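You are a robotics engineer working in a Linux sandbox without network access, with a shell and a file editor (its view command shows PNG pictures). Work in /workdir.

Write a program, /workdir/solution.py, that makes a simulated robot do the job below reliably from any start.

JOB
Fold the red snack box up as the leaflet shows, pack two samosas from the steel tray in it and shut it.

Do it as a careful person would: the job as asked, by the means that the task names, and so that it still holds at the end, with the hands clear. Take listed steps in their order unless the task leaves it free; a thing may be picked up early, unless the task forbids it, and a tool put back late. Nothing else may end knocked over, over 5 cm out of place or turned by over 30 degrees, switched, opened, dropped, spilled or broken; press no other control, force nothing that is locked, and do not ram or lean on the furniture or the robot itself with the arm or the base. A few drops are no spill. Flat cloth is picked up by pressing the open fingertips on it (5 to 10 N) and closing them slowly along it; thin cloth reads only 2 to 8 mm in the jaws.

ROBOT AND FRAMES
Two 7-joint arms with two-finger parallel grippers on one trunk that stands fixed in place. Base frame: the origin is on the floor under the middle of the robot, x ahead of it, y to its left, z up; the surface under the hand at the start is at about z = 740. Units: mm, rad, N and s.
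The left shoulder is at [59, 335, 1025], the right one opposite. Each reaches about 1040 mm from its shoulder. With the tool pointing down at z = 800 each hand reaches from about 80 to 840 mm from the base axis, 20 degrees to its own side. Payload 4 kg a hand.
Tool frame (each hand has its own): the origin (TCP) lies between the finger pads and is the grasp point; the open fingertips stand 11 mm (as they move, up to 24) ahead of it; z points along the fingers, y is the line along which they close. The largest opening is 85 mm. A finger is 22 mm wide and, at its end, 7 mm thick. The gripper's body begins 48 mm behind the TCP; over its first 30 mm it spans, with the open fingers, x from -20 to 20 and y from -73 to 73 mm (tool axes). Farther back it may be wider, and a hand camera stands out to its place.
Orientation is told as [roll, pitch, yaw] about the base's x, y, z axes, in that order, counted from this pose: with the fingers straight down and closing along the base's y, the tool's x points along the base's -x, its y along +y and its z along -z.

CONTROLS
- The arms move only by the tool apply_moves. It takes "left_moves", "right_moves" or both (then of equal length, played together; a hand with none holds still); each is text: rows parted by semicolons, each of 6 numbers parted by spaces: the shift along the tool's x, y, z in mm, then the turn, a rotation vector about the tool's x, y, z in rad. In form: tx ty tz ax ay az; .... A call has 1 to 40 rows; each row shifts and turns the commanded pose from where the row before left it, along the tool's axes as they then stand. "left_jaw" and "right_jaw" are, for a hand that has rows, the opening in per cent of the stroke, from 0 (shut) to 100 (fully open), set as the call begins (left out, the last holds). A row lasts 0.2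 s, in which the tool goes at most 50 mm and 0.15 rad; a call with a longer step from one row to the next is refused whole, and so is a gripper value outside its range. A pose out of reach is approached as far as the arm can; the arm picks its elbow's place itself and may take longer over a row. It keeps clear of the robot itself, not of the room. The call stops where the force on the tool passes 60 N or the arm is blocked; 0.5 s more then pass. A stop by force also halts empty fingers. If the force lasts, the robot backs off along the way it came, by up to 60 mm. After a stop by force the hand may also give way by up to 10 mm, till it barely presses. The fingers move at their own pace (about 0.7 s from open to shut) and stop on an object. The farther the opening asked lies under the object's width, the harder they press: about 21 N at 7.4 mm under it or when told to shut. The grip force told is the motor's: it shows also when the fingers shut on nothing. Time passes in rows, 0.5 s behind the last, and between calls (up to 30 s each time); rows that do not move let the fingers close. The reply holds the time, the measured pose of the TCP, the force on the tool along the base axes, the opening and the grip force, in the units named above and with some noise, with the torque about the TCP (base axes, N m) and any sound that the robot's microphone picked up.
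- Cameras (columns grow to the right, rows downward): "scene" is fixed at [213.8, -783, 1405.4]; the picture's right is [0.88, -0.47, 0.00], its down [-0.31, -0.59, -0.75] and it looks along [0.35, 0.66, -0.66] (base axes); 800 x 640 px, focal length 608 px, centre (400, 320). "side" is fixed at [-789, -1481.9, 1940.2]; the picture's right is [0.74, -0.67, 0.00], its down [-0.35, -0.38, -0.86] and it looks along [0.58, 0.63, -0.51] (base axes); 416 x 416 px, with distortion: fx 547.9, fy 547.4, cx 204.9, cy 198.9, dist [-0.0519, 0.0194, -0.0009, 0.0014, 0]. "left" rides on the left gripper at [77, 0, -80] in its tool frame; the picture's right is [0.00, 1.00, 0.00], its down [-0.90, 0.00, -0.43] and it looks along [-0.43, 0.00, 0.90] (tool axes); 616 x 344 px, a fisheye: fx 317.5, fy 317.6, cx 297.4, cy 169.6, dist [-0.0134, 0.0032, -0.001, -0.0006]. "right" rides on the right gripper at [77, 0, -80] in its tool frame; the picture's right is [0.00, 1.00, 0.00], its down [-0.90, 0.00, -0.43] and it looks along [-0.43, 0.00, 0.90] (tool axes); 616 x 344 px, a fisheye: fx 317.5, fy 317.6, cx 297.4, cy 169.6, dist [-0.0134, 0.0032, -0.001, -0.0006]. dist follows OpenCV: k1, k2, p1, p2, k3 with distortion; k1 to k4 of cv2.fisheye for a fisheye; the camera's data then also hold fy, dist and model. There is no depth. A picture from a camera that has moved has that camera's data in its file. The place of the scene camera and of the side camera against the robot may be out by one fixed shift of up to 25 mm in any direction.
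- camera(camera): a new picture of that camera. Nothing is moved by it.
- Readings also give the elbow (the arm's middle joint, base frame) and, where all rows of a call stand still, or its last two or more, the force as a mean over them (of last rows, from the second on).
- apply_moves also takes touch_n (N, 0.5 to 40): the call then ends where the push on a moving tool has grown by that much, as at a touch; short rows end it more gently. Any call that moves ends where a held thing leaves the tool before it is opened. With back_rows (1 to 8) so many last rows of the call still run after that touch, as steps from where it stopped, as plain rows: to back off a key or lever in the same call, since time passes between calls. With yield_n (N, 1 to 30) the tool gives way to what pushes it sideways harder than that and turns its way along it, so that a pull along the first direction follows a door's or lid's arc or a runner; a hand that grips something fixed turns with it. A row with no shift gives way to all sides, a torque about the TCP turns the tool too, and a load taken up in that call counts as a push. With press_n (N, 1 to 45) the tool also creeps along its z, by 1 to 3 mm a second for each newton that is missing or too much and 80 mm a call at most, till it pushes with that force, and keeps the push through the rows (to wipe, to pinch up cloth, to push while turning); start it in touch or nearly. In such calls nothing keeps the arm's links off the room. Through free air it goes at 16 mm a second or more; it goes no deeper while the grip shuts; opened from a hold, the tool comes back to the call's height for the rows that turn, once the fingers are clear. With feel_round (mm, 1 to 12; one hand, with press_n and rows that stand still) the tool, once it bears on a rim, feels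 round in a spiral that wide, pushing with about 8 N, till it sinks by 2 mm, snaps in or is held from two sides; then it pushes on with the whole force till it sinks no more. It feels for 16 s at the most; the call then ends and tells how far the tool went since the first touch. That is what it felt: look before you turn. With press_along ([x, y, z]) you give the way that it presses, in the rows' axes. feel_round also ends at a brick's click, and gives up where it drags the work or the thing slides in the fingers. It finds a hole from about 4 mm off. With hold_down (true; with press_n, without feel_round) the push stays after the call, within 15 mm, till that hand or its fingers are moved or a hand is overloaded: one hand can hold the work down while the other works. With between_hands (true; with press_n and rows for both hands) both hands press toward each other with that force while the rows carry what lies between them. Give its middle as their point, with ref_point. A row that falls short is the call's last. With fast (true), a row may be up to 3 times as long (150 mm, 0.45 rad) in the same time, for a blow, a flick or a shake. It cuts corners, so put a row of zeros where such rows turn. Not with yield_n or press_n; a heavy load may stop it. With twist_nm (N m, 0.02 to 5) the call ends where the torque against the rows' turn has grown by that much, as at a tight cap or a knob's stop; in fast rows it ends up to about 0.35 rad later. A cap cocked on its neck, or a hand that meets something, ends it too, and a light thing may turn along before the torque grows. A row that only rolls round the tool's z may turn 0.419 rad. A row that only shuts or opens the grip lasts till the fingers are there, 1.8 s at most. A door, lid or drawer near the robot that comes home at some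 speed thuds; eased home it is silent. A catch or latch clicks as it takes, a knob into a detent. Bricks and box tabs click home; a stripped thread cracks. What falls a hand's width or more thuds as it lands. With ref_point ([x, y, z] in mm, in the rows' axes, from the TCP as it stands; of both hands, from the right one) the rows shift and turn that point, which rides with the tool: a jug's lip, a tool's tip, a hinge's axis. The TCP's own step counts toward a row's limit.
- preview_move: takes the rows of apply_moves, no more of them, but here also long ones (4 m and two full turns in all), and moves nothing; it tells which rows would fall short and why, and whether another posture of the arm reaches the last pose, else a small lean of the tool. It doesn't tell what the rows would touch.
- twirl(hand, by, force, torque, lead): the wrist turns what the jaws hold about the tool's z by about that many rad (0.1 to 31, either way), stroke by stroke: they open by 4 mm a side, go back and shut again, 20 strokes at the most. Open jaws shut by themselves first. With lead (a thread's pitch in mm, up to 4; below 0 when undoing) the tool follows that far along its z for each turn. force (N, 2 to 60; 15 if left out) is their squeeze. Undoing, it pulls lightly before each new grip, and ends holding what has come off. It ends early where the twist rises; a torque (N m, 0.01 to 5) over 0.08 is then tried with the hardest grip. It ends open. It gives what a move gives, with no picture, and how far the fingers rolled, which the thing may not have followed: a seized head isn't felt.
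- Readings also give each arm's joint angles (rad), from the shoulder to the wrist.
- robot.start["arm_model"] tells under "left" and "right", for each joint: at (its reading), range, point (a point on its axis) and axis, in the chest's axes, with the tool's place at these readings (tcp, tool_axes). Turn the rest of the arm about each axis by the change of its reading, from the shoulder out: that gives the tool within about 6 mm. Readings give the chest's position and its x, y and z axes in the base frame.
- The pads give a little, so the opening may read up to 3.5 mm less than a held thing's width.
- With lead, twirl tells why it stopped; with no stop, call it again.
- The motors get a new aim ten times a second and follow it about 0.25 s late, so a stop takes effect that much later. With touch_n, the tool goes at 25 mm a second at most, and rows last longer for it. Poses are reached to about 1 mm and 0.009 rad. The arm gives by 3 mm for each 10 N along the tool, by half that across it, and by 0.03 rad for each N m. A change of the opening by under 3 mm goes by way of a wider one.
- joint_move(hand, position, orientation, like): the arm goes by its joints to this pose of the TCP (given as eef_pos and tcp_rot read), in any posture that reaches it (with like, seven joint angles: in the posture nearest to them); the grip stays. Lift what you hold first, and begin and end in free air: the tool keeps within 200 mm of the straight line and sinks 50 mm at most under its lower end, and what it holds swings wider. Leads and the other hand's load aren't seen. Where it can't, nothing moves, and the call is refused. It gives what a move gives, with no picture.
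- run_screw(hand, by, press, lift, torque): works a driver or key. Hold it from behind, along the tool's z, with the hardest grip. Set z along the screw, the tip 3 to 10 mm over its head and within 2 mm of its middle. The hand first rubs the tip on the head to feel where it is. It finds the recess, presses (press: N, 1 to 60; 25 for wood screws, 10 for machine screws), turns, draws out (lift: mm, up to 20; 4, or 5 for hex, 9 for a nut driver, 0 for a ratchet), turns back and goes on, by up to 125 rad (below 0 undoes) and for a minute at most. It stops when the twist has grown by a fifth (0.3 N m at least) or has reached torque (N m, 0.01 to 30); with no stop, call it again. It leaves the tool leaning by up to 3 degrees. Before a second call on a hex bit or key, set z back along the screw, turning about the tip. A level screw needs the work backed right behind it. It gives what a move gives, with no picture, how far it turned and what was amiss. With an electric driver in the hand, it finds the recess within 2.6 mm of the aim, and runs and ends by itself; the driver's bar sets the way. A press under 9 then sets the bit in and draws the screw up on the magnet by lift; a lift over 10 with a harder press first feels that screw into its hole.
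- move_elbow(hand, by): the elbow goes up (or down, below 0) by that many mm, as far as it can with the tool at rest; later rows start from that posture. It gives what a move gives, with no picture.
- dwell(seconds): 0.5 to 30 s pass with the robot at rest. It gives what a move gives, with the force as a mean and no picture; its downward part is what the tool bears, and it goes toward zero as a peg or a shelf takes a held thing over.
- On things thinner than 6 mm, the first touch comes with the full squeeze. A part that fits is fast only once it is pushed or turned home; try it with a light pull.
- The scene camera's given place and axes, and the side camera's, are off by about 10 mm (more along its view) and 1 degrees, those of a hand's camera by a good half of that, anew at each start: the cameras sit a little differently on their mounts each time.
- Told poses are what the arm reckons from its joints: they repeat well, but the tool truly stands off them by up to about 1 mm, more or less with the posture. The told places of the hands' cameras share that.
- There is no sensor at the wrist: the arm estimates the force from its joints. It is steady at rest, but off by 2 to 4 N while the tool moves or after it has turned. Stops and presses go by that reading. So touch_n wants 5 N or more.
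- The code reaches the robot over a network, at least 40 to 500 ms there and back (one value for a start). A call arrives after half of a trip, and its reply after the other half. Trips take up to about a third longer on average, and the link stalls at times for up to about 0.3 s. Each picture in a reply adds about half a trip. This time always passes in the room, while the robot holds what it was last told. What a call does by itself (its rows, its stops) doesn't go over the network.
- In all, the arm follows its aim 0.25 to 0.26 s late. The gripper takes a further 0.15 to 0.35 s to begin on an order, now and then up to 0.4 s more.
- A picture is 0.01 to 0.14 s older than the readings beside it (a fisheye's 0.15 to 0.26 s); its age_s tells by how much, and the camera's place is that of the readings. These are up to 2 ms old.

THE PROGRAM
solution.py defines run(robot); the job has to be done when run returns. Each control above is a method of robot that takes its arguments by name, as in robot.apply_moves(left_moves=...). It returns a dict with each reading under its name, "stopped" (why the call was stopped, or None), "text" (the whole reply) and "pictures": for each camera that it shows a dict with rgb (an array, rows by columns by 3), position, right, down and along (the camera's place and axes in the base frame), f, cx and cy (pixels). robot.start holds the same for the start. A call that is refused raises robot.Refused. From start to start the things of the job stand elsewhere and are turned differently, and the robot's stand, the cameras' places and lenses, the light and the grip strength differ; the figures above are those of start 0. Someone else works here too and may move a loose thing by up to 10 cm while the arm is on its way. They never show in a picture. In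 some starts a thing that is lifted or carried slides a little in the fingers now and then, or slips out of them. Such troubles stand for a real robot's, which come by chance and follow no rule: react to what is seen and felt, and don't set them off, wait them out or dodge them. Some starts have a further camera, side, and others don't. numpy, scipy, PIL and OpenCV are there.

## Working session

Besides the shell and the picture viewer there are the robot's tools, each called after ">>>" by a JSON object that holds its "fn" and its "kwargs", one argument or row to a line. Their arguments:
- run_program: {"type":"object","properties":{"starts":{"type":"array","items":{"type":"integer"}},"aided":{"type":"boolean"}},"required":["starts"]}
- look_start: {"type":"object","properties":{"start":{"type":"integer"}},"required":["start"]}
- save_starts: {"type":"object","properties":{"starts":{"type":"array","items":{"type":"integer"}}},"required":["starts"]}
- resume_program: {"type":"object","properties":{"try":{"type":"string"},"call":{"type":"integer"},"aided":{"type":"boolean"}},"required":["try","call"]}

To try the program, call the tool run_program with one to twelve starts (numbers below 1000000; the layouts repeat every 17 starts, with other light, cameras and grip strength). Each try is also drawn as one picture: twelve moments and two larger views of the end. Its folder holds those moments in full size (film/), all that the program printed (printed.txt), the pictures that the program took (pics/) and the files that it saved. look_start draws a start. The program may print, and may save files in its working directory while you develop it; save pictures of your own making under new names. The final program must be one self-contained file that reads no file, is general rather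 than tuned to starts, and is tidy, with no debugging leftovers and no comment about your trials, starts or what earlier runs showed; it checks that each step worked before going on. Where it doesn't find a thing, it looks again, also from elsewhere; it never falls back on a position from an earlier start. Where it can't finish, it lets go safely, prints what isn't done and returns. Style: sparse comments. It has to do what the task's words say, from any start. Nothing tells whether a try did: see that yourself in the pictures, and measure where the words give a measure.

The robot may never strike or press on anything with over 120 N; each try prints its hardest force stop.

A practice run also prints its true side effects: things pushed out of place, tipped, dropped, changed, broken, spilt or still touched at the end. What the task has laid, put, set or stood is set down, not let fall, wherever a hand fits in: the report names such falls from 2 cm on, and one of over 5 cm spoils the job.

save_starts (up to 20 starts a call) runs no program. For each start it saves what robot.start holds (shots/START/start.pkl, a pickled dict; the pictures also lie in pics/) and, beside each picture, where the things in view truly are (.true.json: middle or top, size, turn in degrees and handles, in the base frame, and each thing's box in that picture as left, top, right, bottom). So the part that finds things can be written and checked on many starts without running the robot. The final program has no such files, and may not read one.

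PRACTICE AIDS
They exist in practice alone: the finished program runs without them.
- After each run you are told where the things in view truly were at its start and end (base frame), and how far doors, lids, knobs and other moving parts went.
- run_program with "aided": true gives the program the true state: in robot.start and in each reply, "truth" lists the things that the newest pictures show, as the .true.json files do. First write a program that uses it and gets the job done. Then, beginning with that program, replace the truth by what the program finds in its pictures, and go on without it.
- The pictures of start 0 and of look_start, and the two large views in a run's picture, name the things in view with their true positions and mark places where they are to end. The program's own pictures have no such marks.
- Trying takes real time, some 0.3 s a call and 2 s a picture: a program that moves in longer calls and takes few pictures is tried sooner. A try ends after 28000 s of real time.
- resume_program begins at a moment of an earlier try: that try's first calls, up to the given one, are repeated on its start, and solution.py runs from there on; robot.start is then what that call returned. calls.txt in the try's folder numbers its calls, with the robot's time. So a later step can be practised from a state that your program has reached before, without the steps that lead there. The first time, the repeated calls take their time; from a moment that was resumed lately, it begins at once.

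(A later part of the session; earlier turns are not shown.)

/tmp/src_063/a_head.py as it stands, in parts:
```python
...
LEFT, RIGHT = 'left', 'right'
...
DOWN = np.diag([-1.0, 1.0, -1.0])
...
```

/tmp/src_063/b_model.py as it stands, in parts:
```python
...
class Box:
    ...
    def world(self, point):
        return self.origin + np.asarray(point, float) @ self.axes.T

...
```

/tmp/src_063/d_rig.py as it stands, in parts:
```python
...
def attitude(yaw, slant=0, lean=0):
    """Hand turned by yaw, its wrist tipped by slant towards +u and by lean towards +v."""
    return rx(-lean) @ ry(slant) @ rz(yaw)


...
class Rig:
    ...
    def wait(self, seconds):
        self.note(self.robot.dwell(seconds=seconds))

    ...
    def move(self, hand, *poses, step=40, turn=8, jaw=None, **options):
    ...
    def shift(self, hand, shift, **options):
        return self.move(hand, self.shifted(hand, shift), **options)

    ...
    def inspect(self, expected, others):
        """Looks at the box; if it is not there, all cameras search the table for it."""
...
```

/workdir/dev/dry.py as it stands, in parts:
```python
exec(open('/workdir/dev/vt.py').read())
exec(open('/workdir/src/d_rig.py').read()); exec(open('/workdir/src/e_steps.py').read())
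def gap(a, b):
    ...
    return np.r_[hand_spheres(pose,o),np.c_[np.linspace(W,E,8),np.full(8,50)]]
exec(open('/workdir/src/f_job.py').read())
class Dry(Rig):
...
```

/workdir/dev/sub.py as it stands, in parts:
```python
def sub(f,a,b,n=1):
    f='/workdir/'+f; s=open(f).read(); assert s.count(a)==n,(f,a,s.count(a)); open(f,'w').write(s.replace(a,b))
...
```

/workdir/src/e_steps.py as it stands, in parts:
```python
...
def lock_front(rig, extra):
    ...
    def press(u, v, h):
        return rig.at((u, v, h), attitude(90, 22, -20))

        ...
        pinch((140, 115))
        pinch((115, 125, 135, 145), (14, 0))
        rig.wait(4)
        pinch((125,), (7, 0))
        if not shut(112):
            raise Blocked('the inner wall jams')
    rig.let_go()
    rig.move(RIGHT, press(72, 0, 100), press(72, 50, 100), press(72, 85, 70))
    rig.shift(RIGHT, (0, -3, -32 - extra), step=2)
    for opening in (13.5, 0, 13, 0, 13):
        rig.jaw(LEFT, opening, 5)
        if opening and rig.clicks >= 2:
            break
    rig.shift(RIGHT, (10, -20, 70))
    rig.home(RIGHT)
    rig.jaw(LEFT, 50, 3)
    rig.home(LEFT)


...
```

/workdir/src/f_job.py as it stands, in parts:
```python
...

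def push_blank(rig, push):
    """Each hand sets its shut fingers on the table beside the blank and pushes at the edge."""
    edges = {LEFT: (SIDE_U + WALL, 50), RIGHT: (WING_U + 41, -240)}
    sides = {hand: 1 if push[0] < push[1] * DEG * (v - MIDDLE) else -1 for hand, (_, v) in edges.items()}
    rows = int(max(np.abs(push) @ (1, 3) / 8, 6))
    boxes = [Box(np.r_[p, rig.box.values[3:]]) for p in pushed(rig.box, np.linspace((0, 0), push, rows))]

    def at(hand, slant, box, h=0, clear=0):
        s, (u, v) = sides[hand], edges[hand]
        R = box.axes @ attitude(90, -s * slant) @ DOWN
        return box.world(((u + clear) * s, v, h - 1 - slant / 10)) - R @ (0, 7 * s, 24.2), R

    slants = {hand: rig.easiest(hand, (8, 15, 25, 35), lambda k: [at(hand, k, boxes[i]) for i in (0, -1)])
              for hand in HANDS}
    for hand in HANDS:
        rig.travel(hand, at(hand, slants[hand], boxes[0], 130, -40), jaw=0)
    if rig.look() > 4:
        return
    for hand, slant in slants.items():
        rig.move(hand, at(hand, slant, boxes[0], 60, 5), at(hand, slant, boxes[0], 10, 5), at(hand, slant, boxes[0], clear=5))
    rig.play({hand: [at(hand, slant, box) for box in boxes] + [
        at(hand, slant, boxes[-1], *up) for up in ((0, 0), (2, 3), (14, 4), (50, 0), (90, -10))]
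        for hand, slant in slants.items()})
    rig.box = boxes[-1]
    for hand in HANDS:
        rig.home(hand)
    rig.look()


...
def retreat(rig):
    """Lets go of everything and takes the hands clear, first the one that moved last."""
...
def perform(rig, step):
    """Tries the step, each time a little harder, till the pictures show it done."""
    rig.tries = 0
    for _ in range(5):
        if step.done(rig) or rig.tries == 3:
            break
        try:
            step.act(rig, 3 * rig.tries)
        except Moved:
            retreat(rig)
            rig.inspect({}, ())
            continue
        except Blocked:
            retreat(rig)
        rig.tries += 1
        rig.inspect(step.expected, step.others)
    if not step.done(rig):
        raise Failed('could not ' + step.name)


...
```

```bash
cd /workdir && sed -n '1,200p' runs/063_start30/log.txt | grep -v 'survey:' | cut -c1-200 | tail -22; echo; sed -n '1,/STEP 0/p' runs/061_start30/log.txt | grep -v 'survey:' | cut -c1-170 | tail -22; ls runs/063_start30 runs/063_start30/film
```

```text
LOOK #30 survey [329.4 -44.9   1.8] err[ 0.1 -1.2 -0.3] 
{'left': array([ 0.5, -1.7,  7.9,  0.7,  0.1,  0.4]), 'right': array([ 2.5, -3.7, -7.4, -0.3,  0.1, -0.2]), 'scene': array([0., 0., 0., 0., 0., 0.])}
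PLACE [329.4 -44.9   1.8] [84 -2] [416.2 -43.6  -0.2] [16. 36.]
  #31 push_blank:1170 l[-112.   49.  129.] F[ 3. -2.  3.] o0  box[0.  1.3 0.3] 
  #32 push_blank:1170 r[ -99. -240.  129.] F[-3.  0. -3.] o0  box[0.  1.3 0.3] 
  #33 look:685 r[ -99. -240.  129.] F[-3.  1. -3.] o0  box[0.  1.3 0.3] 
LOOK #35  err[-0.5 -1.5 -0.2]  sup 0.83/131
  #36 push_blank:1174 l[-158.   50.   -2.] F[ 1. -3.  2.] o0  box[0.5 1.5 0.2] 
  #37 push_blank:1174 r[-145. -239.    1.] F[-3.  2.  4.] o0  box[0.5 1.5 0.2] 
  #38 push_blank:1175 l[-118.   52.    2.] F[ 0. -4.  5.] o14 F=1 Efn=1 box[69.9 -2.5 -2. ] stopped in row 10 (left hand): the force on the tool passed its limit at 60 N (the readings are from after t
RETREAT <run_path>.Blocked: stopped in row 10 (left hand): the force on the tool passed its limit at 60 N (the readings are from after the stop); the commanded pose is now the measured one
  #39 retreat:1353 r[ -61. -237.   56.] F[-2.  0. -0.] o0  box[69.9 -2.5 -2. ] 
  #40 retreat:1353 l[-104.   52.   59.] F[ 1. -2.  0.] o0  box[69.9 -2.5 -2. ] 
  #41 home:645 r[  51. -171.  196.] F[-4.  0.  0.] o0  box[69.9 -2.5 -2. ] 
  #42 home:645 l[ 50. 161. 195.] F[ 1. -2. -0.] o0  box[70.  -2.6 -1.9] 
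END 42 {'Sf': 0.0, 'B': -0.1, 'F': 0.8, 'Ebf': -0.0, 'Eff': 0.1, 'T': -0.0, 'Sn': 0.1, 'I': -0.0, 'Ebn': 0.1, 'Efn': 1.2, 'Lid': 0.1, 'Tk': 0.0, 'Wf': 0.0, 'Wn': -0.1}

LOOK #30 survey [329.4 -44.8   1.9] err[ 0.1 -1.2 -0.3] 
{'left': array([ 0.3, -1.7,  7.6,  0.7,  0.2,  0.4]), 'right': array([ 2.4, -3.5, -7.5, -0.3,  0.1, -0.2]), 'scene': array([0., 0., 0., 0., 0., 0.])}
PLACE [329.4 -44.8   1.9] [80 -6] [417.8 -46.6  -4.1] [12. 36.]
  #31 push_blank:1138 l[-112.   49.  129.] F[ 1. -2. -0.] o0  box[0.  1.2 0.3] 
  #32 push_blank:1138 r[-100. -239.  130.] F[-3.  1. -1.] o0  box[0.  1.2 0.3] 
  #33 look:685 r[-100. -239.  130.] F[-3.  2. -1.] o0  box[0.  1.2 0.3] 
LOOK #35  err[-0.3 -1.5 -0.2]  sup 0.82/131
  #36 push_blank:1142 l[-158.   52.   -1.] F[ 0. -2.  1.] o0  box[0.4 1.4 0.2] 
  #37 push_blank:1142 r[-144. -239.    1.] F[-0.  5.  7.] o0  box[0.4 1.4 0.2] 
  #38 push_blank:1143 l[-48.  61.  90.] F[ 2. -2.  0.] o0  box[71.3  4.5 -1.9] 
  #39 home:645 l[ 49. 161. 196.] F[ 1. -2.  0.] o0  box[-18.2   7.    4.1] 
  #40 home:645 r[  50. -170.  197.] F[-3. -1.  0.] o0  box[-18.2   7.    4.2] 
  #41 look:685 r[  50. -170.  197.] F[-3. -1.  0.] o0  box[-18.2   7.    4.2] 
LOOK #43  err[-0.1 -0.6 -0.4]  sup 0.98/428
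PLACE [400.1 -38.9  -0.3] [0 0] [400.1 -38.9  -0.3] [49.6 49.6]
  #44 home:645 l[ 49. 160. 196.] F[ 3. -4.  2.] o0  box[0.1 0.6 0.4] 
  #45 home:645 r[  50. -171.  196.] F[-5.  2. -0.] o0  box[0.1 0.6 0.4] 
STEP 0 call 45 raise the near side t=107
runs/063_start30:
calls.txt
film
film.png
log.txt
look030.pkl
look035.pkl
pics
printed.txt
solution.py

runs/063_start30/film:
00_0s.png
01_8s.png
02_17s.png
03_23s.png
04_34s.png
05_39s.png
06_52s.png
07_58s.png
08_76s.png
09_81s.png
10_98s.png
11_102s.png
```

View /workdir/runs/063_start30/film/10_98s.png

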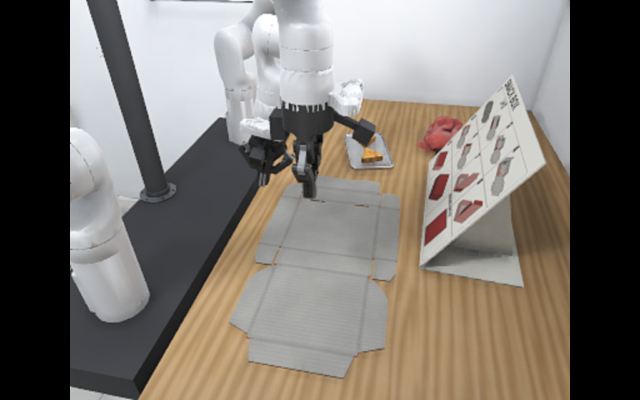

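```bash
cd /workdir && tail -8 runs/063_start30/calls.txt | cut -c1-900; ls runs/063_start30/pics | tail
```

```text
35 82.1 s camera
36 84.3 s apply_moves
37 86.2 s apply_moves
38 89.0 s apply_moves
39 90.9 s apply_moves
40 92.9 s apply_moves
41 97.7 s apply_moves
42 102.1 s apply_moves
031_left.json
031_left.png
035_left.json
035_left.png
038_left.json
038_left.png
046_left.json
046_left.png
047_right.json
047_right.png
```

```bash
cd /workdir && python3 - <<'E'
exec(open('dev/sub.py').read())
sub('src/f_job.py','''        R = box.axes @ attitude(90, -s * slant) @ DOWN
        return box.world(((u + clear) * s, v, h - 1 - slant / 10)) - R @ (0, 7 * s, 24.2), R
''','''        R = box.axes @ attitude(90, -s * slant) @ DOWN
        first, point = (b.world(((u + clear) * s, v, h)) for b in (boxes[0], box))
        # The near edge may lie flush with the table's: there the fingers sink only after the first bit.
        sink = np.interp(np.linalg.norm(point - first) + 20 * (s > 0), (8, 18), (-1, 1 + slant / 10))
        return point - (0, 0, sink) - R @ (0, 7 * s, 24.2), R
''')
sub('src/f_job.py','''        push_blank(rig, push)
''','''        try:
            push_blank(rig, push)
        except Blocked:
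            retreat(rig)
            rig.inspect({}, ())
''')
sub('src/f_job.py','''    for _ in range(5):
        if step.done(rig) or rig.tries == 3:
            break
        try:
            step.act(rig, 3 * rig.tries)''','''    for _ in range(7):
        if step.done(rig) or rig.tries == 4:
            break
        try:
            step.act(rig, min(3 * rig.tries, 6))''')
sub('src/e_steps.py','''    rig.shift(RIGHT, (0, -3, -32 - extra), step=2)
''','''    rig.move(RIGHT, press(72, 82, 38 - extra), step=2)
''')
sub('src/e_steps.py','''            break
    rig.shift(RIGHT, (10, -20, 70))
''','''            break
    rig.move(RIGHT, press(72, 82, 31), step=2)
    rig.wait(4)
    rig.shift(RIGHT, (10, -20, 70))
''')
E
./mk.py && cat dev/t8.py | head -30 && python3 dev/t8.py 2>&1 | tail -30
```

```text
exec(open('/workdir/dev/dry.py').read())
for p in ((442,-46,-4),(410,-50,-5),(446,-165,-8),(448,-266,-8),(453,-320,-8),(501,-176,-4),(515,-150,-10),(480,-100,-10),(400,-100,2),(455,-140,3)):
    r=dry(*p,True); G={}
    for l in r.log: G[l[0]]=min(G.get(l[0],999),l[3])
    print(p,worst(r,6),'| gaps',' '.join('%s %d'%kv for kv in G.items() if kv[1]<5))
(442, -46, -4)  | gaps 
(410, -50, -5) bend_near_wing.R -7 | gaps 
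(446, -165, -8)  | gaps 
(448, -266, -8) raise_near_side.R -1 | gaps 
(453, -320, -8) raise_near_side.R -1 | gaps 
(501, -176, -4)  | gaps 
(515, -150, -10)  | gaps 
(480, -100, -10)  | gaps 
(400, -100, 2)  | gaps 
(455, -140, 3)  | gaps 
```

>>> {"fn": "run_program", "kwargs": {
  "starts": [103,121,139,157,175,194,214,232,250,268,286,305],
  "aided": true
}}

```text
start 103: the program ran to its end; ended at 994 s after 414 calls; force stops 0; side effects: none; picture: runs/066_start103/film.png
truly, at the start (base frame, mm): red snack box middle [423.0, -137.0, 741.0], turned -145.0 degrees; samosa middle [388.0, 223.0, 753.0], turned -77.0 degrees; red snack box inside top [424.0, -139.0, 743.0], turned -145.0 degrees; samosa middle [470.0, 224.0, 753.0], turned 83.0 degrees; red snack box back wall middle [489.0, -233.0, 741.0], turned to -0.0 degrees (shut 90.0, open 0.0); red snack box left back ear middle [589.0, -164.0, 741.0], turned to 0.0 degrees (shut 90.0, open 0.0); red snack box left side middle [523.0, -68.0, 741.0], turned to 0.0 degrees (shut 90.0, open 0.0); red snack box lid middle [553.0, -324.0, 741.0], turned to 0.0 degrees (shut 90.0, open 0.0); steel tray middle [430.0, 222.0, 745.0], turned -89.0 degrees; red snack box left lid wing middle [646.0, -264.0, 741.0], turned to 0.0 degrees (shut 90.0, open 0.0); red snack box right back ear middle [390.0, -301.0, 741.0], turned to 0.0 degrees (shut 90.0, open 0.0); leaflet middle [731.0, -51.0, 873.0], turned -75.0 degrees; red snack box right side middle [324.0, -206.0, 741.0], turned to 0.0 degrees (shut 90.0, open 0.0); red snack box right lid wing middle [463.0, -390.0, 741.0], turned to 0.0 degrees (shut 90.0, open 0.0); red baby t-shirt middle [723.0, 317.0, 760.0], its own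 corners (two of the hem, then the upper outer ends) [[679.0, 338.0, 741.0], [711.0, 335.0, 742.0], [661.0, 348.0, 743.0], [754.0, 263.0, 741.0]], the middle of its top edge [730.0, 386.0, 742.0], 28% lying open; red snack box front wall middle [357.0, -42.0, 741.0], turned to -0.0 degrees (shut 90.0, open 0.0)
truly, at the end (base frame, mm): red snack box middle [439.0, -137.0, 741.0], turned -177.0 degrees; samosa middle [471.0, -131.0, 752.0], turned 63.0 degrees; red snack box inside top [439.0, -139.0, 743.0], turned -177.0 degrees; samosa middle [407.0, -135.0, 752.0], turned -56.0 degrees; red snack box wall top middle [434.0, -49.0, 791.0], turned to 89.9 degrees (shut 90.0, open 0.0); red snack box right front ear middle [366.0, -53.0, 766.0], turned to 89.6 degrees (shut 90.0, open 0.0); red snack box front wall middle [433.0, -46.0, 766.0], turned to 89.4 degrees (shut 90.0, open 0.0); red snack box inner wall middle [434.0, -53.0, 766.0], turned to 89.4 degrees (shut 90.0, open 0.0); red snack box lid flap middle [434.0, -57.0, 767.0], turned to 85.9 degrees (shut 90.0, open 0.0); red snack box lid middle [439.0, -144.0, 789.0], turned to 93.6 degrees (shut 90.0, open 0.0); red snack box left front ear middle [501.0, -45.0, 766.0], turned to 89.6 degrees (shut 90.0, open 0.0); red snack box back wall middle [444.0, -230.0, 766.0], turned to 87.5 degrees (shut 90.0, open 0.0); red snack box right back ear middle [375.0, -230.0, 766.0], turned to 89.4 degrees (shut 90.0, open 0.0); red snack box right lid wing middle [349.0, -147.0, 770.0], turned to 97.0 degrees (shut 90.0, open 0.0); red snack box right side middle [342.0, -143.0, 766.0], turned to 89.4 degrees (shut 90.0, open 0.0); red snack box left back ear middle [513.0, -222.0, 766.0], turned to 89.5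 degrees (shut 90.0, open 0.0)
truly, parts that move: red snack box back wall turns from 90 (shut) to 0 (open) degrees: -0 at the start, -2.2 to 90.5 on the way, 87.5 at the end; red snack box left back ear turns from 90 (shut) to 0 (open) degrees: 0 at the start, -7.3 to 154.6 on the way, 89.5 at the end; red snack box left side turns from 90 (shut) to 0 (open) degrees: 0 at the start, 0 to 138.1 on the way, 89.4 at the end; red snack box lid turns from 90 (shut) to 0 (open) degrees: 0 at the start, -1.1 to 93.6 on the way, 93.6 at the end; red snack box left lid wing turns from 90 (shut) to 0 (open) degrees: 0 at the start, 0 to 172 on the way, 93.9 at the end; red snack box right back ear turns from 90 (shut) to 0 (open) degrees: 0 at the start, -12.6 to 157.7 on the way, 89.4 at the end; red snack box right side turns from 90 (shut) to 0 (open) degrees: 0 at the start, 0 to 140.6 on the way, 89.4 at the end; red snack box right lid wing turns from 90 (shut) to 0 (open) degrees: 0 at the start, -0.2 to 165.5 on the way, 97 at the end
The box is folded, holds two samosas and is shut.

start 121: the program ran to its end; ended at 902 s after 416 calls; force stops 0; side effects: none; picture: runs/066_start121/film.png
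truly, at the start (base frame, mm): red snack box middle [411.0, -70.0, 741.0], turned -162.0 degrees; samosa middle [412.0, 261.0, 753.0], turned -96.0 degrees; red snack box inside top [412.0, -72.0, 743.0], turned -162.0 degrees; samosa middle [494.0, 263.0, 753.0], turned 104.0 degrees; red snack box left back ear middle [562.0, -142.0, 741.0], turned to 0.0 degrees (shut 90.0, open 0.0); red snack box back wall middle [448.0, -180.0, 741.0], turned to -0.0 degrees (shut 90.0, open 0.0); leaflet middle [721.0, -30.0, 873.0], turned -76.0 degrees; red snack box left side middle [526.0, -32.0, 741.0], turned to 0.0 degrees (shut 90.0, open 0.0); red snack box left lid wing middle [589.0, -254.0, 741.0], turned to 0.0 degrees (shut 90.0, open 0.0); steel tray middle [452.0, 263.0, 745.0], turned 92.0 degrees; red snack box lid middle [483.0, -286.0, 741.0], turned to 0.0 degrees (shut 90.0, open 0.0); red snack box right back ear middle [333.0, -218.0, 741.0], turned to 0.0 degrees (shut 90.0, open 0.0); red snack box left front ear middle [489.0, 79.0, 741.0], turned to -0.0 degrees (shut 90.0, open 0.0); red snack box right side middle [296.0, -108.0, 741.0], turned to 0.0 degrees (shut 90.0, open 0.0); red snack box front wall middle [374.0, 40.0, 741.0], turned to -0.0 degrees (shut 90.0, open 0.0); red snack box right lid wing middle [378.0, -324.0, 741.0], turned to 0.0 degrees (shut 90.0, open 0.0)
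truly, at the end (base frame, mm): red snack box middle [431.0, -69.0, 741.0], turned -176.0 degrees; samosa middle [475.0, -82.0, 752.0], turned -116.0 degrees; red snack box inside top [431.0, -70.0, 743.0], turned -176.0 degrees; samosa middle [388.0, -90.0, 752.0], turned 124.0 degrees; red snack box wall top middle [424.0, 20.0, 791.0], turned to 87.5 degrees (shut 90.0, open 0.0); red snack box right front ear middle [357.0, 15.0, 766.0], turned to 89.6 degrees (shut 90.0, open 0.0); red snack box front wall middle [424.0, 23.0, 766.0], turned to 89.4 degrees (shut 90.0, open 0.0); red snack box lid flap middle [425.0, 11.0, 768.0], turned to 86.4 degrees (shut 90.0, open 0.0); red snack box inner wall middle [424.0, 16.0, 767.0], turned to 91.7 degrees (shut 90.0, open 0.0); red snack box right back ear middle [368.0, -162.0, 766.0], turned to 89.4 degrees (shut 90.0, open 0.0); red snack box back wall middle [437.0, -161.0, 766.0], turned to 87.5 degrees (shut 90.0, open 0.0); red snack box lid middle [431.0, -76.0, 789.0], turned to 93.2 degrees (shut 90.0, open 0.0); red snack box left front ear middle [491.0, 25.0, 766.0], turned to 89.6 degrees (shut 90.0, open 0.0); red snack box right lid wing middle [341.0, -79.0, 770.0], turned to 96.6 degrees (shut 90.0, open 0.0); red snack box right side middle [334.0, -76.0, 766.0], turned to 89.4 degrees (shut 90.0, open 0.0); red snack box left back ear middle [506.0, -152.0, 766.0], turned to 89.5 degrees (shut 90.0, open 0.0)
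truly, parts that move: red snack box left back ear turns from 90 (shut) to 0 (open) degrees: 0 at the start, -8.5 to 153.8 on the way, 89.5 at the end; red snack box back wall turns from 90 (shut) to 0 (open) degrees: -0 at the start, -2.2 to 90.5 on the way, 87.5 at the end; red snack box left side turns from 90 (shut) to 0 (open) degrees: 0 at the start, 0 to 138.7 on the way, 89.4 at the end; red snack box left lid wing turns from 90 (shut) to 0 (open) degrees: 0 at the start, 0 to 161.9 on the way, 91.3 at the end; red snack box lid turns from 90 (shut) to 0 (open) degrees: 0 at the start, -1.1 to 93.2 on the way, 93.2 at the end; red snack box right back ear turns from 90 (shut) to 0 (open) degrees: 0 at the start, -11.7 to 160.1 on the way, 89.4 at the end; red snack box left front ear turns from 90 (shut) to 0 (open) degrees: -0 at the start, -8.5 to 137.5 on the way, 89.6 at the end; red snack box right side turns from 90 (shut) to 0 (open) degrees: 0 at the start, -0.1 to 140.2 on the way, 89.4 at the end
The box is folded, holds two samosas and is shut.

start 139: the program ran to its end; ended at 1050 s after 427 calls; force stops 0; side effects: none; picture: runs/066_start139/film.png
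truly, at the start (base frame, mm): red snack box middle [495.0, -103.0, 741.0], turned 168.0 degrees; samosa middle [527.0, 290.0, 753.0], turned 133.0 degrees; red snack box inside top [494.0, -105.0, 743.0], turned 168.0 degrees; samosa middle [474.0, 226.0, 753.0], turned -27.0 degrees; steel tray middle [502.0, 258.0, 745.0], turned -39.0 degrees; red snack box inner wall middle [530.0, 65.0, 741.0], turned to -0.0 degrees (shut 90.0, open 0.0); red snack box wall top middle [524.0, 38.0, 741.0], turned to -0.0 degrees (shut 90.0, open 0.0); red snack box right side middle [376.0, -78.0, 741.0], turned to 0.0 degrees (shut 90.0, open 0.0); red snack box back wall middle [471.0, -217.0, 741.0], turned to -0.0 degrees (shut 90.0, open 0.0); red snack box front wall middle [518.0, 11.0, 741.0], turned to -0.0 degrees (shut 90.0, open 0.0); red snack box right back ear middle [353.0, -192.0, 741.0], turned to 0.0 degrees (shut 90.0, open 0.0); red snack box right front ear middle [400.0, 37.0, 741.0], turned to -0.0 degrees (shut 90.0, open 0.0); red snack box left side middle [613.0, -128.0, 741.0], turned to 0.0 degrees (shut 90.0, open 0.0); red snack box left front ear middle [637.0, -13.0, 741.0], turned to -0.0 degrees (shut 90.0, open 0.0); red snack box left back ear middle [589.0, -241.0, 741.0], turned to 0.0 degrees (shut 90.0, open 0.0); red snack box lid middle [448.0, -326.0, 741.0], turned to 0.0 degrees (shut 90.0, open 0.0)
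truly, at the end (base frame, mm): red snack box middle [504.0, -111.0, 741.0], turned 177.0 degrees; samosa middle [535.0, -130.0, 752.0], turned 115.0 degrees; red snack box inside top [504.0, -113.0, 743.0], turned 177.0 degrees; samosa middle [464.0, -116.0, 752.0], turned -1.0 degrees; red snack box wall top middle [509.0, -23.0, 791.0], turned to 87.9 degrees (shut 90.0, open 0.0); red snack box right front ear middle [441.0, -19.0, 766.0], turned to 89.6 degrees (shut 90.0, open 0.0); red snack box front wall middle [509.0, -19.0, 766.0], turned to 89.4 degrees (shut 90.0, open 0.0); red snack box inner wall middle [508.0, -26.0, 767.0], turned to 91.3 degrees (shut 90.0, open 0.0); red snack box lid flap middle [508.0, -31.0, 767.0], turned to 86.1 degrees (shut 90.0, open 0.0); red snack box right back ear middle [430.0, -196.0, 766.0], turned to 89.4 degrees (shut 90.0, open 0.0); red snack box back wall middle [499.0, -204.0, 766.0], turned to 87.5 degrees (shut 90.0, open 0.0); red snack box lid middle [504.0, -118.0, 789.0], turned to 93.6 degrees (shut 90.0, open 0.0); red snack box left front ear middle [576.0, -26.0, 766.0], turned to 89.6 degrees (shut 90.0, open 0.0); red snack box right lid wing middle [414.0, -110.0, 770.0], turned to 97.0 degrees (shut 90.0, open 0.0); red snack box right side middle [407.0, -106.0, 766.0], turned to 89.5 degrees (shut 90.0, open 0.0); red snack box left back ear middle [568.0, -203.0, 766.0], turned to 89.5 degrees (shut 90.0, open 0.0)
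truly, parts that move: red snack box inner wall turns from 90 (shut) to 0 (open) degrees: -0 at the start, -0 to 122.5 on the way, 91.3 at the end; red snack box wall top turns from 90 (shut) to 0 (open) degrees: -0 at the start, -0 to 91.8 on the way, 87.9 at the end; red snack box right side turns from 90 (shut) to 0 (open) degrees: 0 at the start, 0 to 141.5 on the way, 89.5 at the end; red snack box back wall turns from 90 (shut) to 0 (open) degrees: -0 at the start, -2.2 to 90.5 on the way, 87.5 at the end; red snack box front wall turns from 90 (shut) to 0 (open) degrees: -0 at the start, -0.1 to 91 on the way, 89.4 at the end; red snack box right back ear turns from 90 (shut) to 0 (open) degrees: 0 at the start, -14.4 to 153.3 on the way, 89.4 at the end; red snack box right front ear turns from 90 (shut) to 0 (open) degrees: -0 at the start, -14.5 to 135.1 on the way, 89.6 at the end; red snack box left side turns from 90 (shut) to 0 (open) degrees: 0 at the start, 0 to 137.9 on the way, 89.4 at the end
The box is folded, holds two samosas and is shut.

start 157: the program ran to its end; ended at 997 s after 514 calls; force stops 0; side effects: none; picture: runs/066_start157/film.png
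truly, at the start (base frame, mm): red snack box middle [457.0, -39.0, 741.0], turned 167.0 degrees; samosa middle [464.0, 284.0, 753.0], turned -56.0 degrees; red snack box inside top [456.0, -41.0, 743.0], turned 167.0 degrees; samosa middle [527.0, 339.0, 753.0], turned 144.0 degrees; steel tray middle [494.0, 312.0, 745.0], turned 132.0 degrees; red snack box right side middle [339.0, -13.0, 741.0], turned to 0.0 degrees (shut 90.0, open 0.0); red snack box inner wall middle [494.0, 128.0, 741.0], turned to 0.0 degrees (shut 90.0, open 0.0); red snack box right back ear middle [314.0, -126.0, 741.0], turned to 0.0 degrees (shut 90.0, open 0.0); red snack box wall top middle [488.0, 102.0, 741.0], turned to -0.0 degrees (shut 90.0, open 0.0); red snack box back wall middle [432.0, -153.0, 741.0], turned to -0.0 degrees (shut 90.0, open 0.0); red snack box right front ear middle [364.0, 102.0, 741.0], turned to -0.0 degrees (shut 90.0, open 0.0); red snack box front wall middle [482.0, 74.0, 741.0], turned to -0.0 degrees (shut 90.0, open 0.0); red snack box left side middle [575.0, -65.0, 741.0], turned to 0.0 degrees (shut 90.0, open 0.0); red snack box right lid wing middle [298.0, -240.0, 741.0], turned to 0.0 degrees (shut 90.0, open 0.0); red snack box left front ear middle [600.0, 49.0, 741.0], turned to -0.0 degrees (shut 90.0, open 0.0); red snack box left back ear middle [550.0, -178.0, 741.0], turned to 0.0 degrees (shut 90.0, open 0.0)
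truly, at the end (base frame, mm): red snack box middle [463.0, -36.0, 741.0], turned 178.0 degrees; samosa middle [493.0, -55.0, 752.0], turned 116.0 degrees; red snack box inside top [463.0, -38.0, 743.0], turned 178.0 degrees; samosa middle [434.0, -31.0, 752.0], turned -62.0 degrees; red snack box wall top middle [467.0, 52.0, 790.0], turned to 92.8 degrees (shut 90.0, open 0.0); red snack box right front ear middle [400.0, 55.0, 766.0], turned to 89.6 degrees (shut 90.0, open 0.0); red snack box front wall middle [467.0, 55.0, 766.0], turned to 89.4 degrees (shut 90.0, open 0.0); red snack box lid flap middle [467.0, 44.0, 768.0], turned to 86.4 degrees (shut 90.0, open 0.0); red snack box inner wall middle [467.0, 48.0, 766.0], turned to 86.4 degrees (shut 90.0, open 0.0); red snack box lid middle [463.0, -43.0, 789.0], turned to 93.2 degrees (shut 90.0, open 0.0); red snack box back wall middle [459.0, -129.0, 766.0], turned to 87.5 degrees (shut 90.0, open 0.0); red snack box right back ear middle [390.0, -122.0, 766.0], turned to 89.4 degrees (shut 90.0, open 0.0); red snack box left front ear middle [534.0, 49.0, 766.0], turned to 89.6 degrees (shut 90.0, open 0.0); red snack box right lid wing middle [372.0, -36.0, 770.0], turned to 93.8 degrees (shut 90.0, open 0.0); red snack box right side middle [367.0, -32.0, 766.0], turned to 89.5 degrees (shut 90.0, open 0.0); red snack box left back ear middle [529.0, -128.0, 766.0], turned to 89.4 degrees (shut 90.0, open 0.0)
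truly, parts that move: red snack box right side turns from 90 (shut) to 0 (open) degrees: 0 at the start, 0 to 141.2 on the way, 89.5 at the end; red snack box inner wall turns from 90 (shut) to 0 (open) degrees: 0 at the start, 0 to 109 on the way, 86.4 at the end; red snack box right back ear turns from 90 (shut) to 0 (open) degrees: 0 at the start, -13.8 to 154.1 on the way, 89.4 at the end; red snack box wall top turns from 90 (shut) to 0 (open) degrees: -0 at the start, -0 to 97.4 on the way, 92.8 at the end; red snack box back wall turns from 90 (shut) to 0 (open) degrees: -0 at the start, -1.6 to 90.5 on the way, 87.5 at the end; red snack box right front ear turns from 90 (shut) to 0 (open) degrees: -0 at the start, -13.8 to 135.7 on the way, 89.6 at the end; red snack box front wall turns from 90 (shut) to 0 (open) degrees: -0 at the start, -0.1 to 91.6 on the way, 89.4 at the end; red snack box left side turns from 90 (shut) to 0 (open) degrees: 0 at the start, 0 to 137.8 on the way, 89.5 at the end
retreat at 224
retry lock the front wall (3,)
retry lock the front wall (6,)
The box is folded, holds two samosas and is shut.

start 175: the program ran to its end; ended at 996 s after 498 calls; force stops 0; side effects: none; picture: runs/066_start175/film.png
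truly, at the start (base frame, mm): red snack box middle [408.0, -256.0, 741.0], turned 165.0 degrees; samosa middle [335.0, 89.0, 753.0], turned -44.0 degrees; red snack box inside top [407.0, -258.0, 743.0], turned 165.0 degrees; samosa middle [385.0, 155.0, 753.0], turned 156.0 degrees; steel tray middle [358.0, 122.0, 745.0], turned 144.0 degrees; red snack box left back ear middle [496.0, -399.0, 741.0], turned to 0.0 degrees (shut 90.0, open 0.0); red snack box inner wall middle [451.0, -90.0, 741.0], turned to 0.0 degrees (shut 90.0, open 0.0); red snack box left lid wing middle [457.0, -508.0, 741.0], turned to 0.0 degrees (shut 90.0, open 0.0); red snack box right front ear middle [321.0, -112.0, 741.0], turned to -0.0 degrees (shut 90.0, open 0.0); red snack box back wall middle [378.0, -369.0, 741.0], turned to -0.0 degrees (shut 90.0, open 0.0); red snack box wall top middle [444.0, -117.0, 741.0], turned to -0.0 degrees (shut 90.0, open 0.0); red snack box left side middle [525.0, -287.0, 741.0], turned to 0.0 degrees (shut 90.0, open 0.0); red snack box lid middle [350.0, -476.0, 741.0], turned to 0.0 degrees (shut 90.0, open 0.0); red snack box front wall middle [437.0, -144.0, 741.0], turned to -0.0 degrees (shut 90.0, open 0.0); red snack box right back ear middle [262.0, -338.0, 741.0], turned to 0.0 degrees (shut 90.0, open 0.0); red snack box lid flap middle [323.0, -579.0, 741.0], turned to 0.0 degrees (shut 90.0, open 0.0)
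truly, at the end (base frame, mm): red snack box middle [453.0, -271.0, 741.0], turned 176.0 degrees; samosa middle [493.0, -290.0, 752.0], turned 117.0 degrees; red snack box inside top [453.0, -273.0, 743.0], turned 176.0 degrees; samosa middle [425.0, -264.0, 752.0], turned -64.0 degrees; red snack box wall top middle [460.0, -183.0, 791.0], turned to 88.9 degrees (shut 90.0, open 0.0); red snack box right front ear middle [393.0, -178.0, 766.0], turned to 89.6 degrees (shut 90.0, open 0.0); red snack box front wall middle [460.0, -180.0, 766.0], turned to 89.5 degrees (shut 90.0, open 0.0); red snack box inner wall middle [460.0, -187.0, 767.0], turned to 91.1 degrees (shut 90.0, open 0.0); red snack box lid flap middle [460.0, -191.0, 765.0], turned to 84.6 degrees (shut 90.0, open 0.0); red snack box back wall middle [446.0, -364.0, 766.0], turned to 87.5 degrees (shut 90.0, open 0.0); red snack box right back ear middle [378.0, -354.0, 766.0], turned to 89.4 degrees (shut 90.0, open 0.0); red snack box lid middle [453.0, -278.0, 788.0], turned to 94.1 degrees (shut 90.0, open 0.0); red snack box left front ear middle [527.0, -188.0, 766.0], turned to 89.6 degrees (shut 90.0, open 0.0); red snack box right lid wing middle [362.0, -269.0, 769.0], turned to 92.4 degrees (shut 90.0, open 0.0); red snack box right side middle [357.0, -264.0, 766.0], turned to 89.9 degrees (shut 90.0, open 0.0); red snack box left back ear middle [516.0, -365.0, 766.0], turned to 89.4 degrees (shut 90.0, open 0.0)
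truly, parts that move: red snack box left back ear turns from 90 (shut) to 0 (open) degrees: 0 at the start, -7.9 to 154.1 on the way, 89.4 at the end; red snack box inner wall turns from 90 (shut) to 0 (open) degrees: 0 at the start, 0 to 124.1 on the way, 91.1 at the end; red snack box left lid wing turns from 90 (shut) to 0 (open) degrees: 0 at the start, 0 to 156.5 on the way, 91.3 at the end; red snack box right front ear turns from 90 (shut) to 0 (open) degrees: -0 at the start, -14.5 to 133.2 on the way, 89.6 at the end; red snack box back wall turns from 90 (shut) to 0 (open) degrees: -0 at the start, -2.1 to 90.5 on the way, 87.5 at the end; red snack box wall top turns from 90 (shut) to 0 (open) degrees: -0 at the start, -0 to 94.8 on the way, 88.9 at the end; red snack box left side turns from 90 (shut) to 0 (open) degrees: 0 at the start, 0 to 138.4 on the way, 89.5 at the end; red snack box lid turns from 90 (shut) to 0 (open) degrees: 0 at the start, -1 to 94.1 on the way, 94.1 at the end
retreat at 381
retry pack two samosas (3,)
retreat at 404
retry pack two samosas (6,)
retreat at 427
retry pack two samosas (6,)
The box is folded, holds two samosas and is shut.

start 194: the program ran to its end; ended at 888 s after 417 calls; force stops 0; side effects: none; picture: runs/066_start194/film.png
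truly, at the start (base frame, mm): red snack box middle [432.0, -73.0, 741.0], turned 152.0 degrees; samosa middle [405.0, 344.0, 753.0], turned -167.0 degrees; red snack box inside top [431.0, -75.0, 743.0], turned 152.0 degrees; samosa middle [434.0, 267.0, 753.0], turned 33.0 degrees; red snack box left side middle [539.0, -129.0, 741.0], turned to 0.0 degrees (shut 90.0, open 0.0); red baby t-shirt middle [673.0, 367.0, 760.0], its own corners (two of the hem, then the upper outer ends) [[629.0, 388.0, 741.0], [661.0, 385.0, 742.0], [611.0, 398.0, 743.0], [704.0, 313.0, 741.0]], the middle of its top edge [680.0, 436.0, 742.0], 28% lying open; steel tray middle [421.0, 307.0, 745.0], turned 21.0 degrees; red snack box left back ear middle [485.0, -232.0, 741.0], turned to 0.0 degrees (shut 90.0, open 0.0); leaflet middle [718.0, -33.0, 873.0], turned -81.0 degrees; red snack box back wall middle [378.0, -176.0, 741.0], turned to -0.0 degrees (shut 90.0, open 0.0); red snack box left front ear middle [593.0, -25.0, 741.0], turned to -0.0 degrees (shut 90.0, open 0.0); red snack box front wall middle [485.0, 30.0, 741.0], turned to -0.0 degrees (shut 90.0, open 0.0); red snack box left lid wing middle [423.0, -329.0, 741.0], turned to 0.0 degrees (shut 90.0, open 0.0); red snack box wall top middle [498.0, 55.0, 741.0], turned to -0.0 degrees (shut 90.0, open 0.0); red snack box lid middle [326.0, -275.0, 741.0], turned to 0.0 degrees (shut 90.0, open 0.0); red snack box inner wall middle [511.0, 79.0, 741.0], turned to 0.0 degrees (shut 90.0, open 0.0)
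truly, at the end (base frame, mm): red snack box middle [434.0, -74.0, 741.0], turned 180.0 degrees; red snack box inside top [434.0, -76.0, 743.0], turned 180.0 degrees; red snack box wall top middle [434.0, 14.0, 791.0], turned to 88.4 degrees (shut 90.0, open 0.0); red snack box right front ear middle [366.0, 14.0, 766.0], turned to 89.6 degrees (shut 90.0, open 0.0); red snack box front wall middle [434.0, 17.0, 766.0], turned to 89.4 degrees (shut 90.0, open 0.0); red snack box lid flap middle [434.0, 6.0, 768.0], turned to 86.5 degrees (shut 90.0, open 0.0); red snack box inner wall middle [434.0, 10.0, 767.0], turned to 90.8 degrees (shut 90.0, open 0.0); red snack box lid middle [434.0, -82.0, 789.0], turned to 93.2 degrees (shut 90.0, open 0.0); red snack box back wall middle [434.0, -167.0, 766.0], turned to 87.5 degrees (shut 90.0, open 0.0); red snack box right back ear middle [365.0, -163.0, 766.0], turned to 89.5 degrees (shut 90.0, open 0.0); red snack box left front ear middle [501.0, 14.0, 766.0], turned to 89.6 degrees (shut 90.0, open 0.0); red snack box right lid wing middle [343.0, -78.0, 770.0], turned to 94.7 degrees (shut 90.0, open 0.0); red snack box right side middle [337.0, -74.0, 766.0], turned to 89.3 degrees (shut 90.0, open 0.0); red snack box left back ear middle [503.0, -163.0, 766.0], turned to 89.4 degrees (shut 90.0, open 0.0); red snack box left lid wing middle [522.0, -79.0, 771.0], turned to 100.3 degrees (shut 90.0, open 0.0); red snack box left side middle [531.0, -75.0, 766.0], turned to 89.3 degrees (shut 90.0, open 0.0)
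truly, parts that move: red snack box left side turns from 90 (shut) to 0 (open) degrees: 0 at the start, -0.1 to 137.7 on the way, 89.3 at the end; red snack box left back ear turns from 90 (shut) to 0 (open) degrees: 0 at the start, -6.6 to 153.8 on the way, 89.4 at the end; red snack box back wall turns from 90 (shut) to 0 (open) degrees: -0 at the start, -2.1 to 90.5 on the way, 87.5 at the end; red snack box left front ear turns from 90 (shut) to 0 (open) degrees: -0 at the start, -6.6 to 139.2 on the way, 89.6 at the end; red snack box front wall turns from 90 (shut) to 0 (open) degrees: -0 at the start, -0.1 to 91.4 on the way, 89.4 at the end; red snack box left lid wing turns from 90 (shut) to 0 (open) degrees: 0 at the start, 0 to 172 on the way, 100.3 at the end; red snack box wall top turns from 90 (shut) to 0 (open) degrees: -0 at the start, -0 to 91.9 on the way, 88.4 at the end; red snack box lid turns from 90 (shut) to 0 (open) degrees: 0 at the start, -1 to 93.2 on the way, 93.2 at the end
The box is folded, holds two samosas and is shut.

start 214: the program ran to its end; ended at 1017 s after 517 calls; force stops 0; side effects: none; picture: runs/066_start214/film.png
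truly, at the start (base frame, mm): red snack box middle [538.0, -154.0, 741.0], turned 141.0 degrees; samosa middle [449.0, 198.0, 753.0], turned -63.0 degrees; red snack box inside top [537.0, -155.0, 743.0], turned 141.0 degrees; samosa middle [517.0, 246.0, 753.0], turned 137.0 degrees; red snack box back wall middle [465.0, -245.0, 741.0], turned to -0.0 degrees (shut 90.0, open 0.0); red snack box right side middle [443.0, -78.0, 741.0], turned to 0.0 degrees (shut 90.0, open 0.0); red snack box left side middle [633.0, -230.0, 741.0], turned to 0.0 degrees (shut 90.0, open 0.0); red snack box front wall middle [611.0, -63.0, 741.0], turned to -0.0 degrees (shut 90.0, open 0.0); red snack box right back ear middle [371.0, -169.0, 741.0], turned to 0.0 degrees (shut 90.0, open 0.0); red snack box left back ear middle [560.0, -320.0, 741.0], turned to 0.0 degrees (shut 90.0, open 0.0); red snack box wall top middle [628.0, -41.0, 741.0], turned to -0.0 degrees (shut 90.0, open 0.0); red snack box right front ear middle [517.0, 13.0, 741.0], turned to -0.0 degrees (shut 90.0, open 0.0); red snack box left front ear middle [706.0, -138.0, 741.0], turned to -0.0 degrees (shut 90.0, open 0.0); red snack box inner wall middle [645.0, -20.0, 741.0], turned to -0.0 degrees (shut 90.0, open 0.0); red snack box lid middle [396.0, -331.0, 741.0], turned to 0.0 degrees (shut 90.0, open 0.0); steel tray middle [481.0, 223.0, 745.0], turned 125.0 degrees
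truly, at the end (base frame, mm): red snack box middle [464.0, -118.0, 741.0], turned 179.0 degrees; samosa middle [495.0, -137.0, 752.0], turned 120.0 degrees; red snack box inside top [464.0, -119.0, 743.0], turned 179.0 degrees; samosa middle [433.0, -113.0, 752.0], turned -62.0 degrees; red snack box wall top middle [466.0, -29.0, 790.0], turned to 92.0 degrees (shut 90.0, open 0.0); red snack box right front ear middle [398.0, -28.0, 766.0], turned to 89.6 degrees (shut 90.0, open 0.0); red snack box front wall middle [466.0, -26.0, 766.0], turned to 89.4 degrees (shut 90.0, open 0.0); red snack box lid flap middle [466.0, -37.0, 769.0], turned to 86.6 degrees (shut 90.0, open 0.0); red snack box inner wall middle [466.0, -33.0, 766.0], turned to 87.2 degrees (shut 90.0, open 0.0); red snack box back wall middle [462.0, -210.0, 766.0], turned to 87.4 degrees (shut 90.0, open 0.0); red snack box lid middle [464.0, -125.0, 790.0], turned to 93.1 degrees (shut 90.0, open 0.0); red snack box right back ear middle [393.0, -205.0, 766.0], turned to 89.4 degrees (shut 90.0, open 0.0); red snack box left front ear middle [533.0, -31.0, 766.0], turned to 89.6 degrees (shut 90.0, open 0.0); red snack box right lid wing middle [372.0, -120.0, 771.0], turned to 91.4 degrees (shut 90.0, open 0.0); red snack box right side middle [367.0, -116.0, 766.0], turned to 89.4 degrees (shut 90.0, open 0.0); red snack box left back ear middle [531.0, -208.0, 766.0], turned to 89.4 degrees (shut 90.0, open 0.0)
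truly, parts that move: red snack box back wall turns from 90 (shut) to 0 (open) degrees: -0 at the start, -2.1 to 90.5 on the way, 87.4 at the end; red snack box right side turns from 90 (shut) to 0 (open) degrees: 0 at the start, 0 to 141 on the way, 89.4 at the end; red snack box left side turns from 90 (shut) to 0 (open) degrees: 0 at the start, -0.1 to 137.8 on the way, 89.4 at the end; red snack box front wall turns from 90 (shut) to 0 (open) degrees: -0 at the start, -0.1 to 90.8 on the way, 89.4 at the end; red snack box right back ear turns from 90 (shut) to 0 (open) degrees: 0 at the start, -13.3 to 160.8 on the way, 89.4 at the end; red snack box left back ear turns from 90 (shut) to 0 (open) degrees: 0 at the start, -6.6 to 152.5 on the way, 89.4 at the end; red snack box wall top turns from 90 (shut) to 0 (open) degrees: -0 at the start, -0 to 97.6 on the way, 92 at the end; red snack box right front ear turns from 90 (shut) to 0 (open) degrees: -0 at the start, -13.3 to 135.3 on the way, 89.6 at the end
retreat at 210
retry lock the front wall (3,)
retry lock the front wall (6,)
The box is folded, holds two samosas and is shut.

start 232: the program ran to its end; ended at 966 s after 415 calls; force stops 0; side effects: none; picture: runs/066_start232/film.png
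truly, at the start (base frame, mm): red snack box middle [384.0, -157.0, 741.0], turned -164.0 degrees; samosa middle [341.0, 180.0, 753.0], turned -93.0 degrees; red snack box inside top [384.0, -159.0, 743.0], turned -164.0 degrees; samosa middle [421.0, 158.0, 753.0], turned 67.0 degrees; red snack box left back ear middle [532.0, -236.0, 741.0], turned to 0.0 degrees (shut 90.0, open 0.0); red snack box back wall middle [415.0, -269.0, 741.0], turned to -0.0 degrees (shut 90.0, open 0.0); red snack box left side middle [501.0, -125.0, 741.0], turned to 0.0 degrees (shut 90.0, open 0.0); red snack box left lid wing middle [553.0, -350.0, 741.0], turned to 0.0 degrees (shut 90.0, open 0.0); red snack box lid middle [445.0, -376.0, 741.0], turned to 0.0 degrees (shut 90.0, open 0.0); leaflet middle [750.0, -184.0, 873.0], turned -83.0 degrees; steel tray middle [382.0, 167.0, 745.0], turned -105.0 degrees; red snack box right back ear middle [298.0, -301.0, 741.0], turned to 0.0 degrees (shut 90.0, open 0.0); red snack box left front ear middle [469.0, -12.0, 741.0], turned to -0.0 degrees (shut 90.0, open 0.0); red baby t-shirt middle [673.0, 267.0, 760.0], its own corners (two of the hem, then the upper outer ends) [[629.0, 288.0, 741.0], [661.0, 285.0, 742.0], [611.0, 298.0, 743.0], [704.0, 213.0, 741.0]], the middle of its top edge [680.0, 336.0, 742.0], 28% lying open; red snack box front wall middle [353.0, -45.0, 741.0], turned to -0.0 degrees (shut 90.0, open 0.0); red snack box right side middle [267.0, -190.0, 741.0], turned to 0.0 degrees (shut 90.0, open 0.0)
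truly, at the end (base frame, mm): red snack box middle [439.0, -158.0, 741.0], turned -179.0 degrees; samosa middle [468.0, -153.0, 752.0], turned 62.0 degrees; red snack box inside top [439.0, -160.0, 743.0], turned -179.0 degrees; red snack box wall top middle [436.0, -69.0, 791.0], turned to 88.3 degrees (shut 90.0, open 0.0); red snack box right front ear middle [370.0, -71.0, 765.0], turned to 89.6 degrees (shut 90.0, open 0.0); red snack box front wall middle [436.0, -66.0, 766.0], turned to 89.4 degrees (shut 90.0, open 0.0); red snack box inner wall middle [437.0, -73.0, 767.0], turned to 91.2 degrees (shut 90.0, open 0.0); red snack box lid flap middle [437.0, -78.0, 766.0], turned to 85.5 degrees (shut 90.0, open 0.0); red snack box lid middle [439.0, -165.0, 788.0], turned to 93.9 degrees (shut 90.0, open 0.0); red snack box back wall middle [441.0, -251.0, 766.0], turned to 87.5 degrees (shut 90.0, open 0.0); red snack box right back ear middle [372.0, -248.0, 765.0], turned to 89.5 degrees (shut 90.0, open 0.0); red snack box left front ear middle [504.0, -68.0, 766.0], turned to 89.6 degrees (shut 90.0, open 0.0); red snack box right lid wing middle [349.0, -164.0, 769.0], turned to 98.2 degrees (shut 90.0, open 0.0); red snack box right side middle [343.0, -160.0, 766.0], turned to 91.1 degrees (shut 90.0, open 0.0); red snack box left back ear middle [510.0, -245.0, 766.0], turned to 89.4 degrees (shut 90.0, open 0.0); red snack box left lid wing middle [528.0, -160.0, 769.0], turned to 97.1 degrees (shut 90.0, open 0.0)
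truly, parts that move: red snack box left back ear turns from 90 (shut) to 0 (open) degrees: 0 at the start, -9.3 to 153.6 on the way, 89.4 at the end; red snack box back wall turns from 90 (shut) to 0 (open) degrees: -0 at the start, -2.1 to 90.6 on the way, 87.5 at the end; red snack box left side turns from 90 (shut) to 0 (open) degrees: 0 at the start, 0 to 139 on the way, 89.5 at the end; red snack box left lid wing turns from 90 (shut) to 0 (open) degrees: 0 at the start, 0 to 168.5 on the way, 97.1 at the end; red snack box lid turns from 90 (shut) to 0 (open) degrees: 0 at the start, -1 to 93.9 on the way, 93.9 at the end; red snack box right back ear turns from 90 (shut) to 0 (open) degrees: 0 at the start, -12.8 to 159.9 on the way, 89.5 at the end; red snack box left front ear turns from 90 (shut) to 0 (open) degrees: -0 at the start, -9.3 to 137.6 on the way, 89.6 at the end; red snack box front wall turns from 90 (shut) to 0 (open) degrees: -0 at the start, -0.1 to 90.9 on the way, 89.4 at the end
The box is folded, holds two samosas and is shut.

start 250: the program ran to its end; ended at 1125 s after 514 calls; force stops 0; side effects: none; picture: runs/066_start250/film.png
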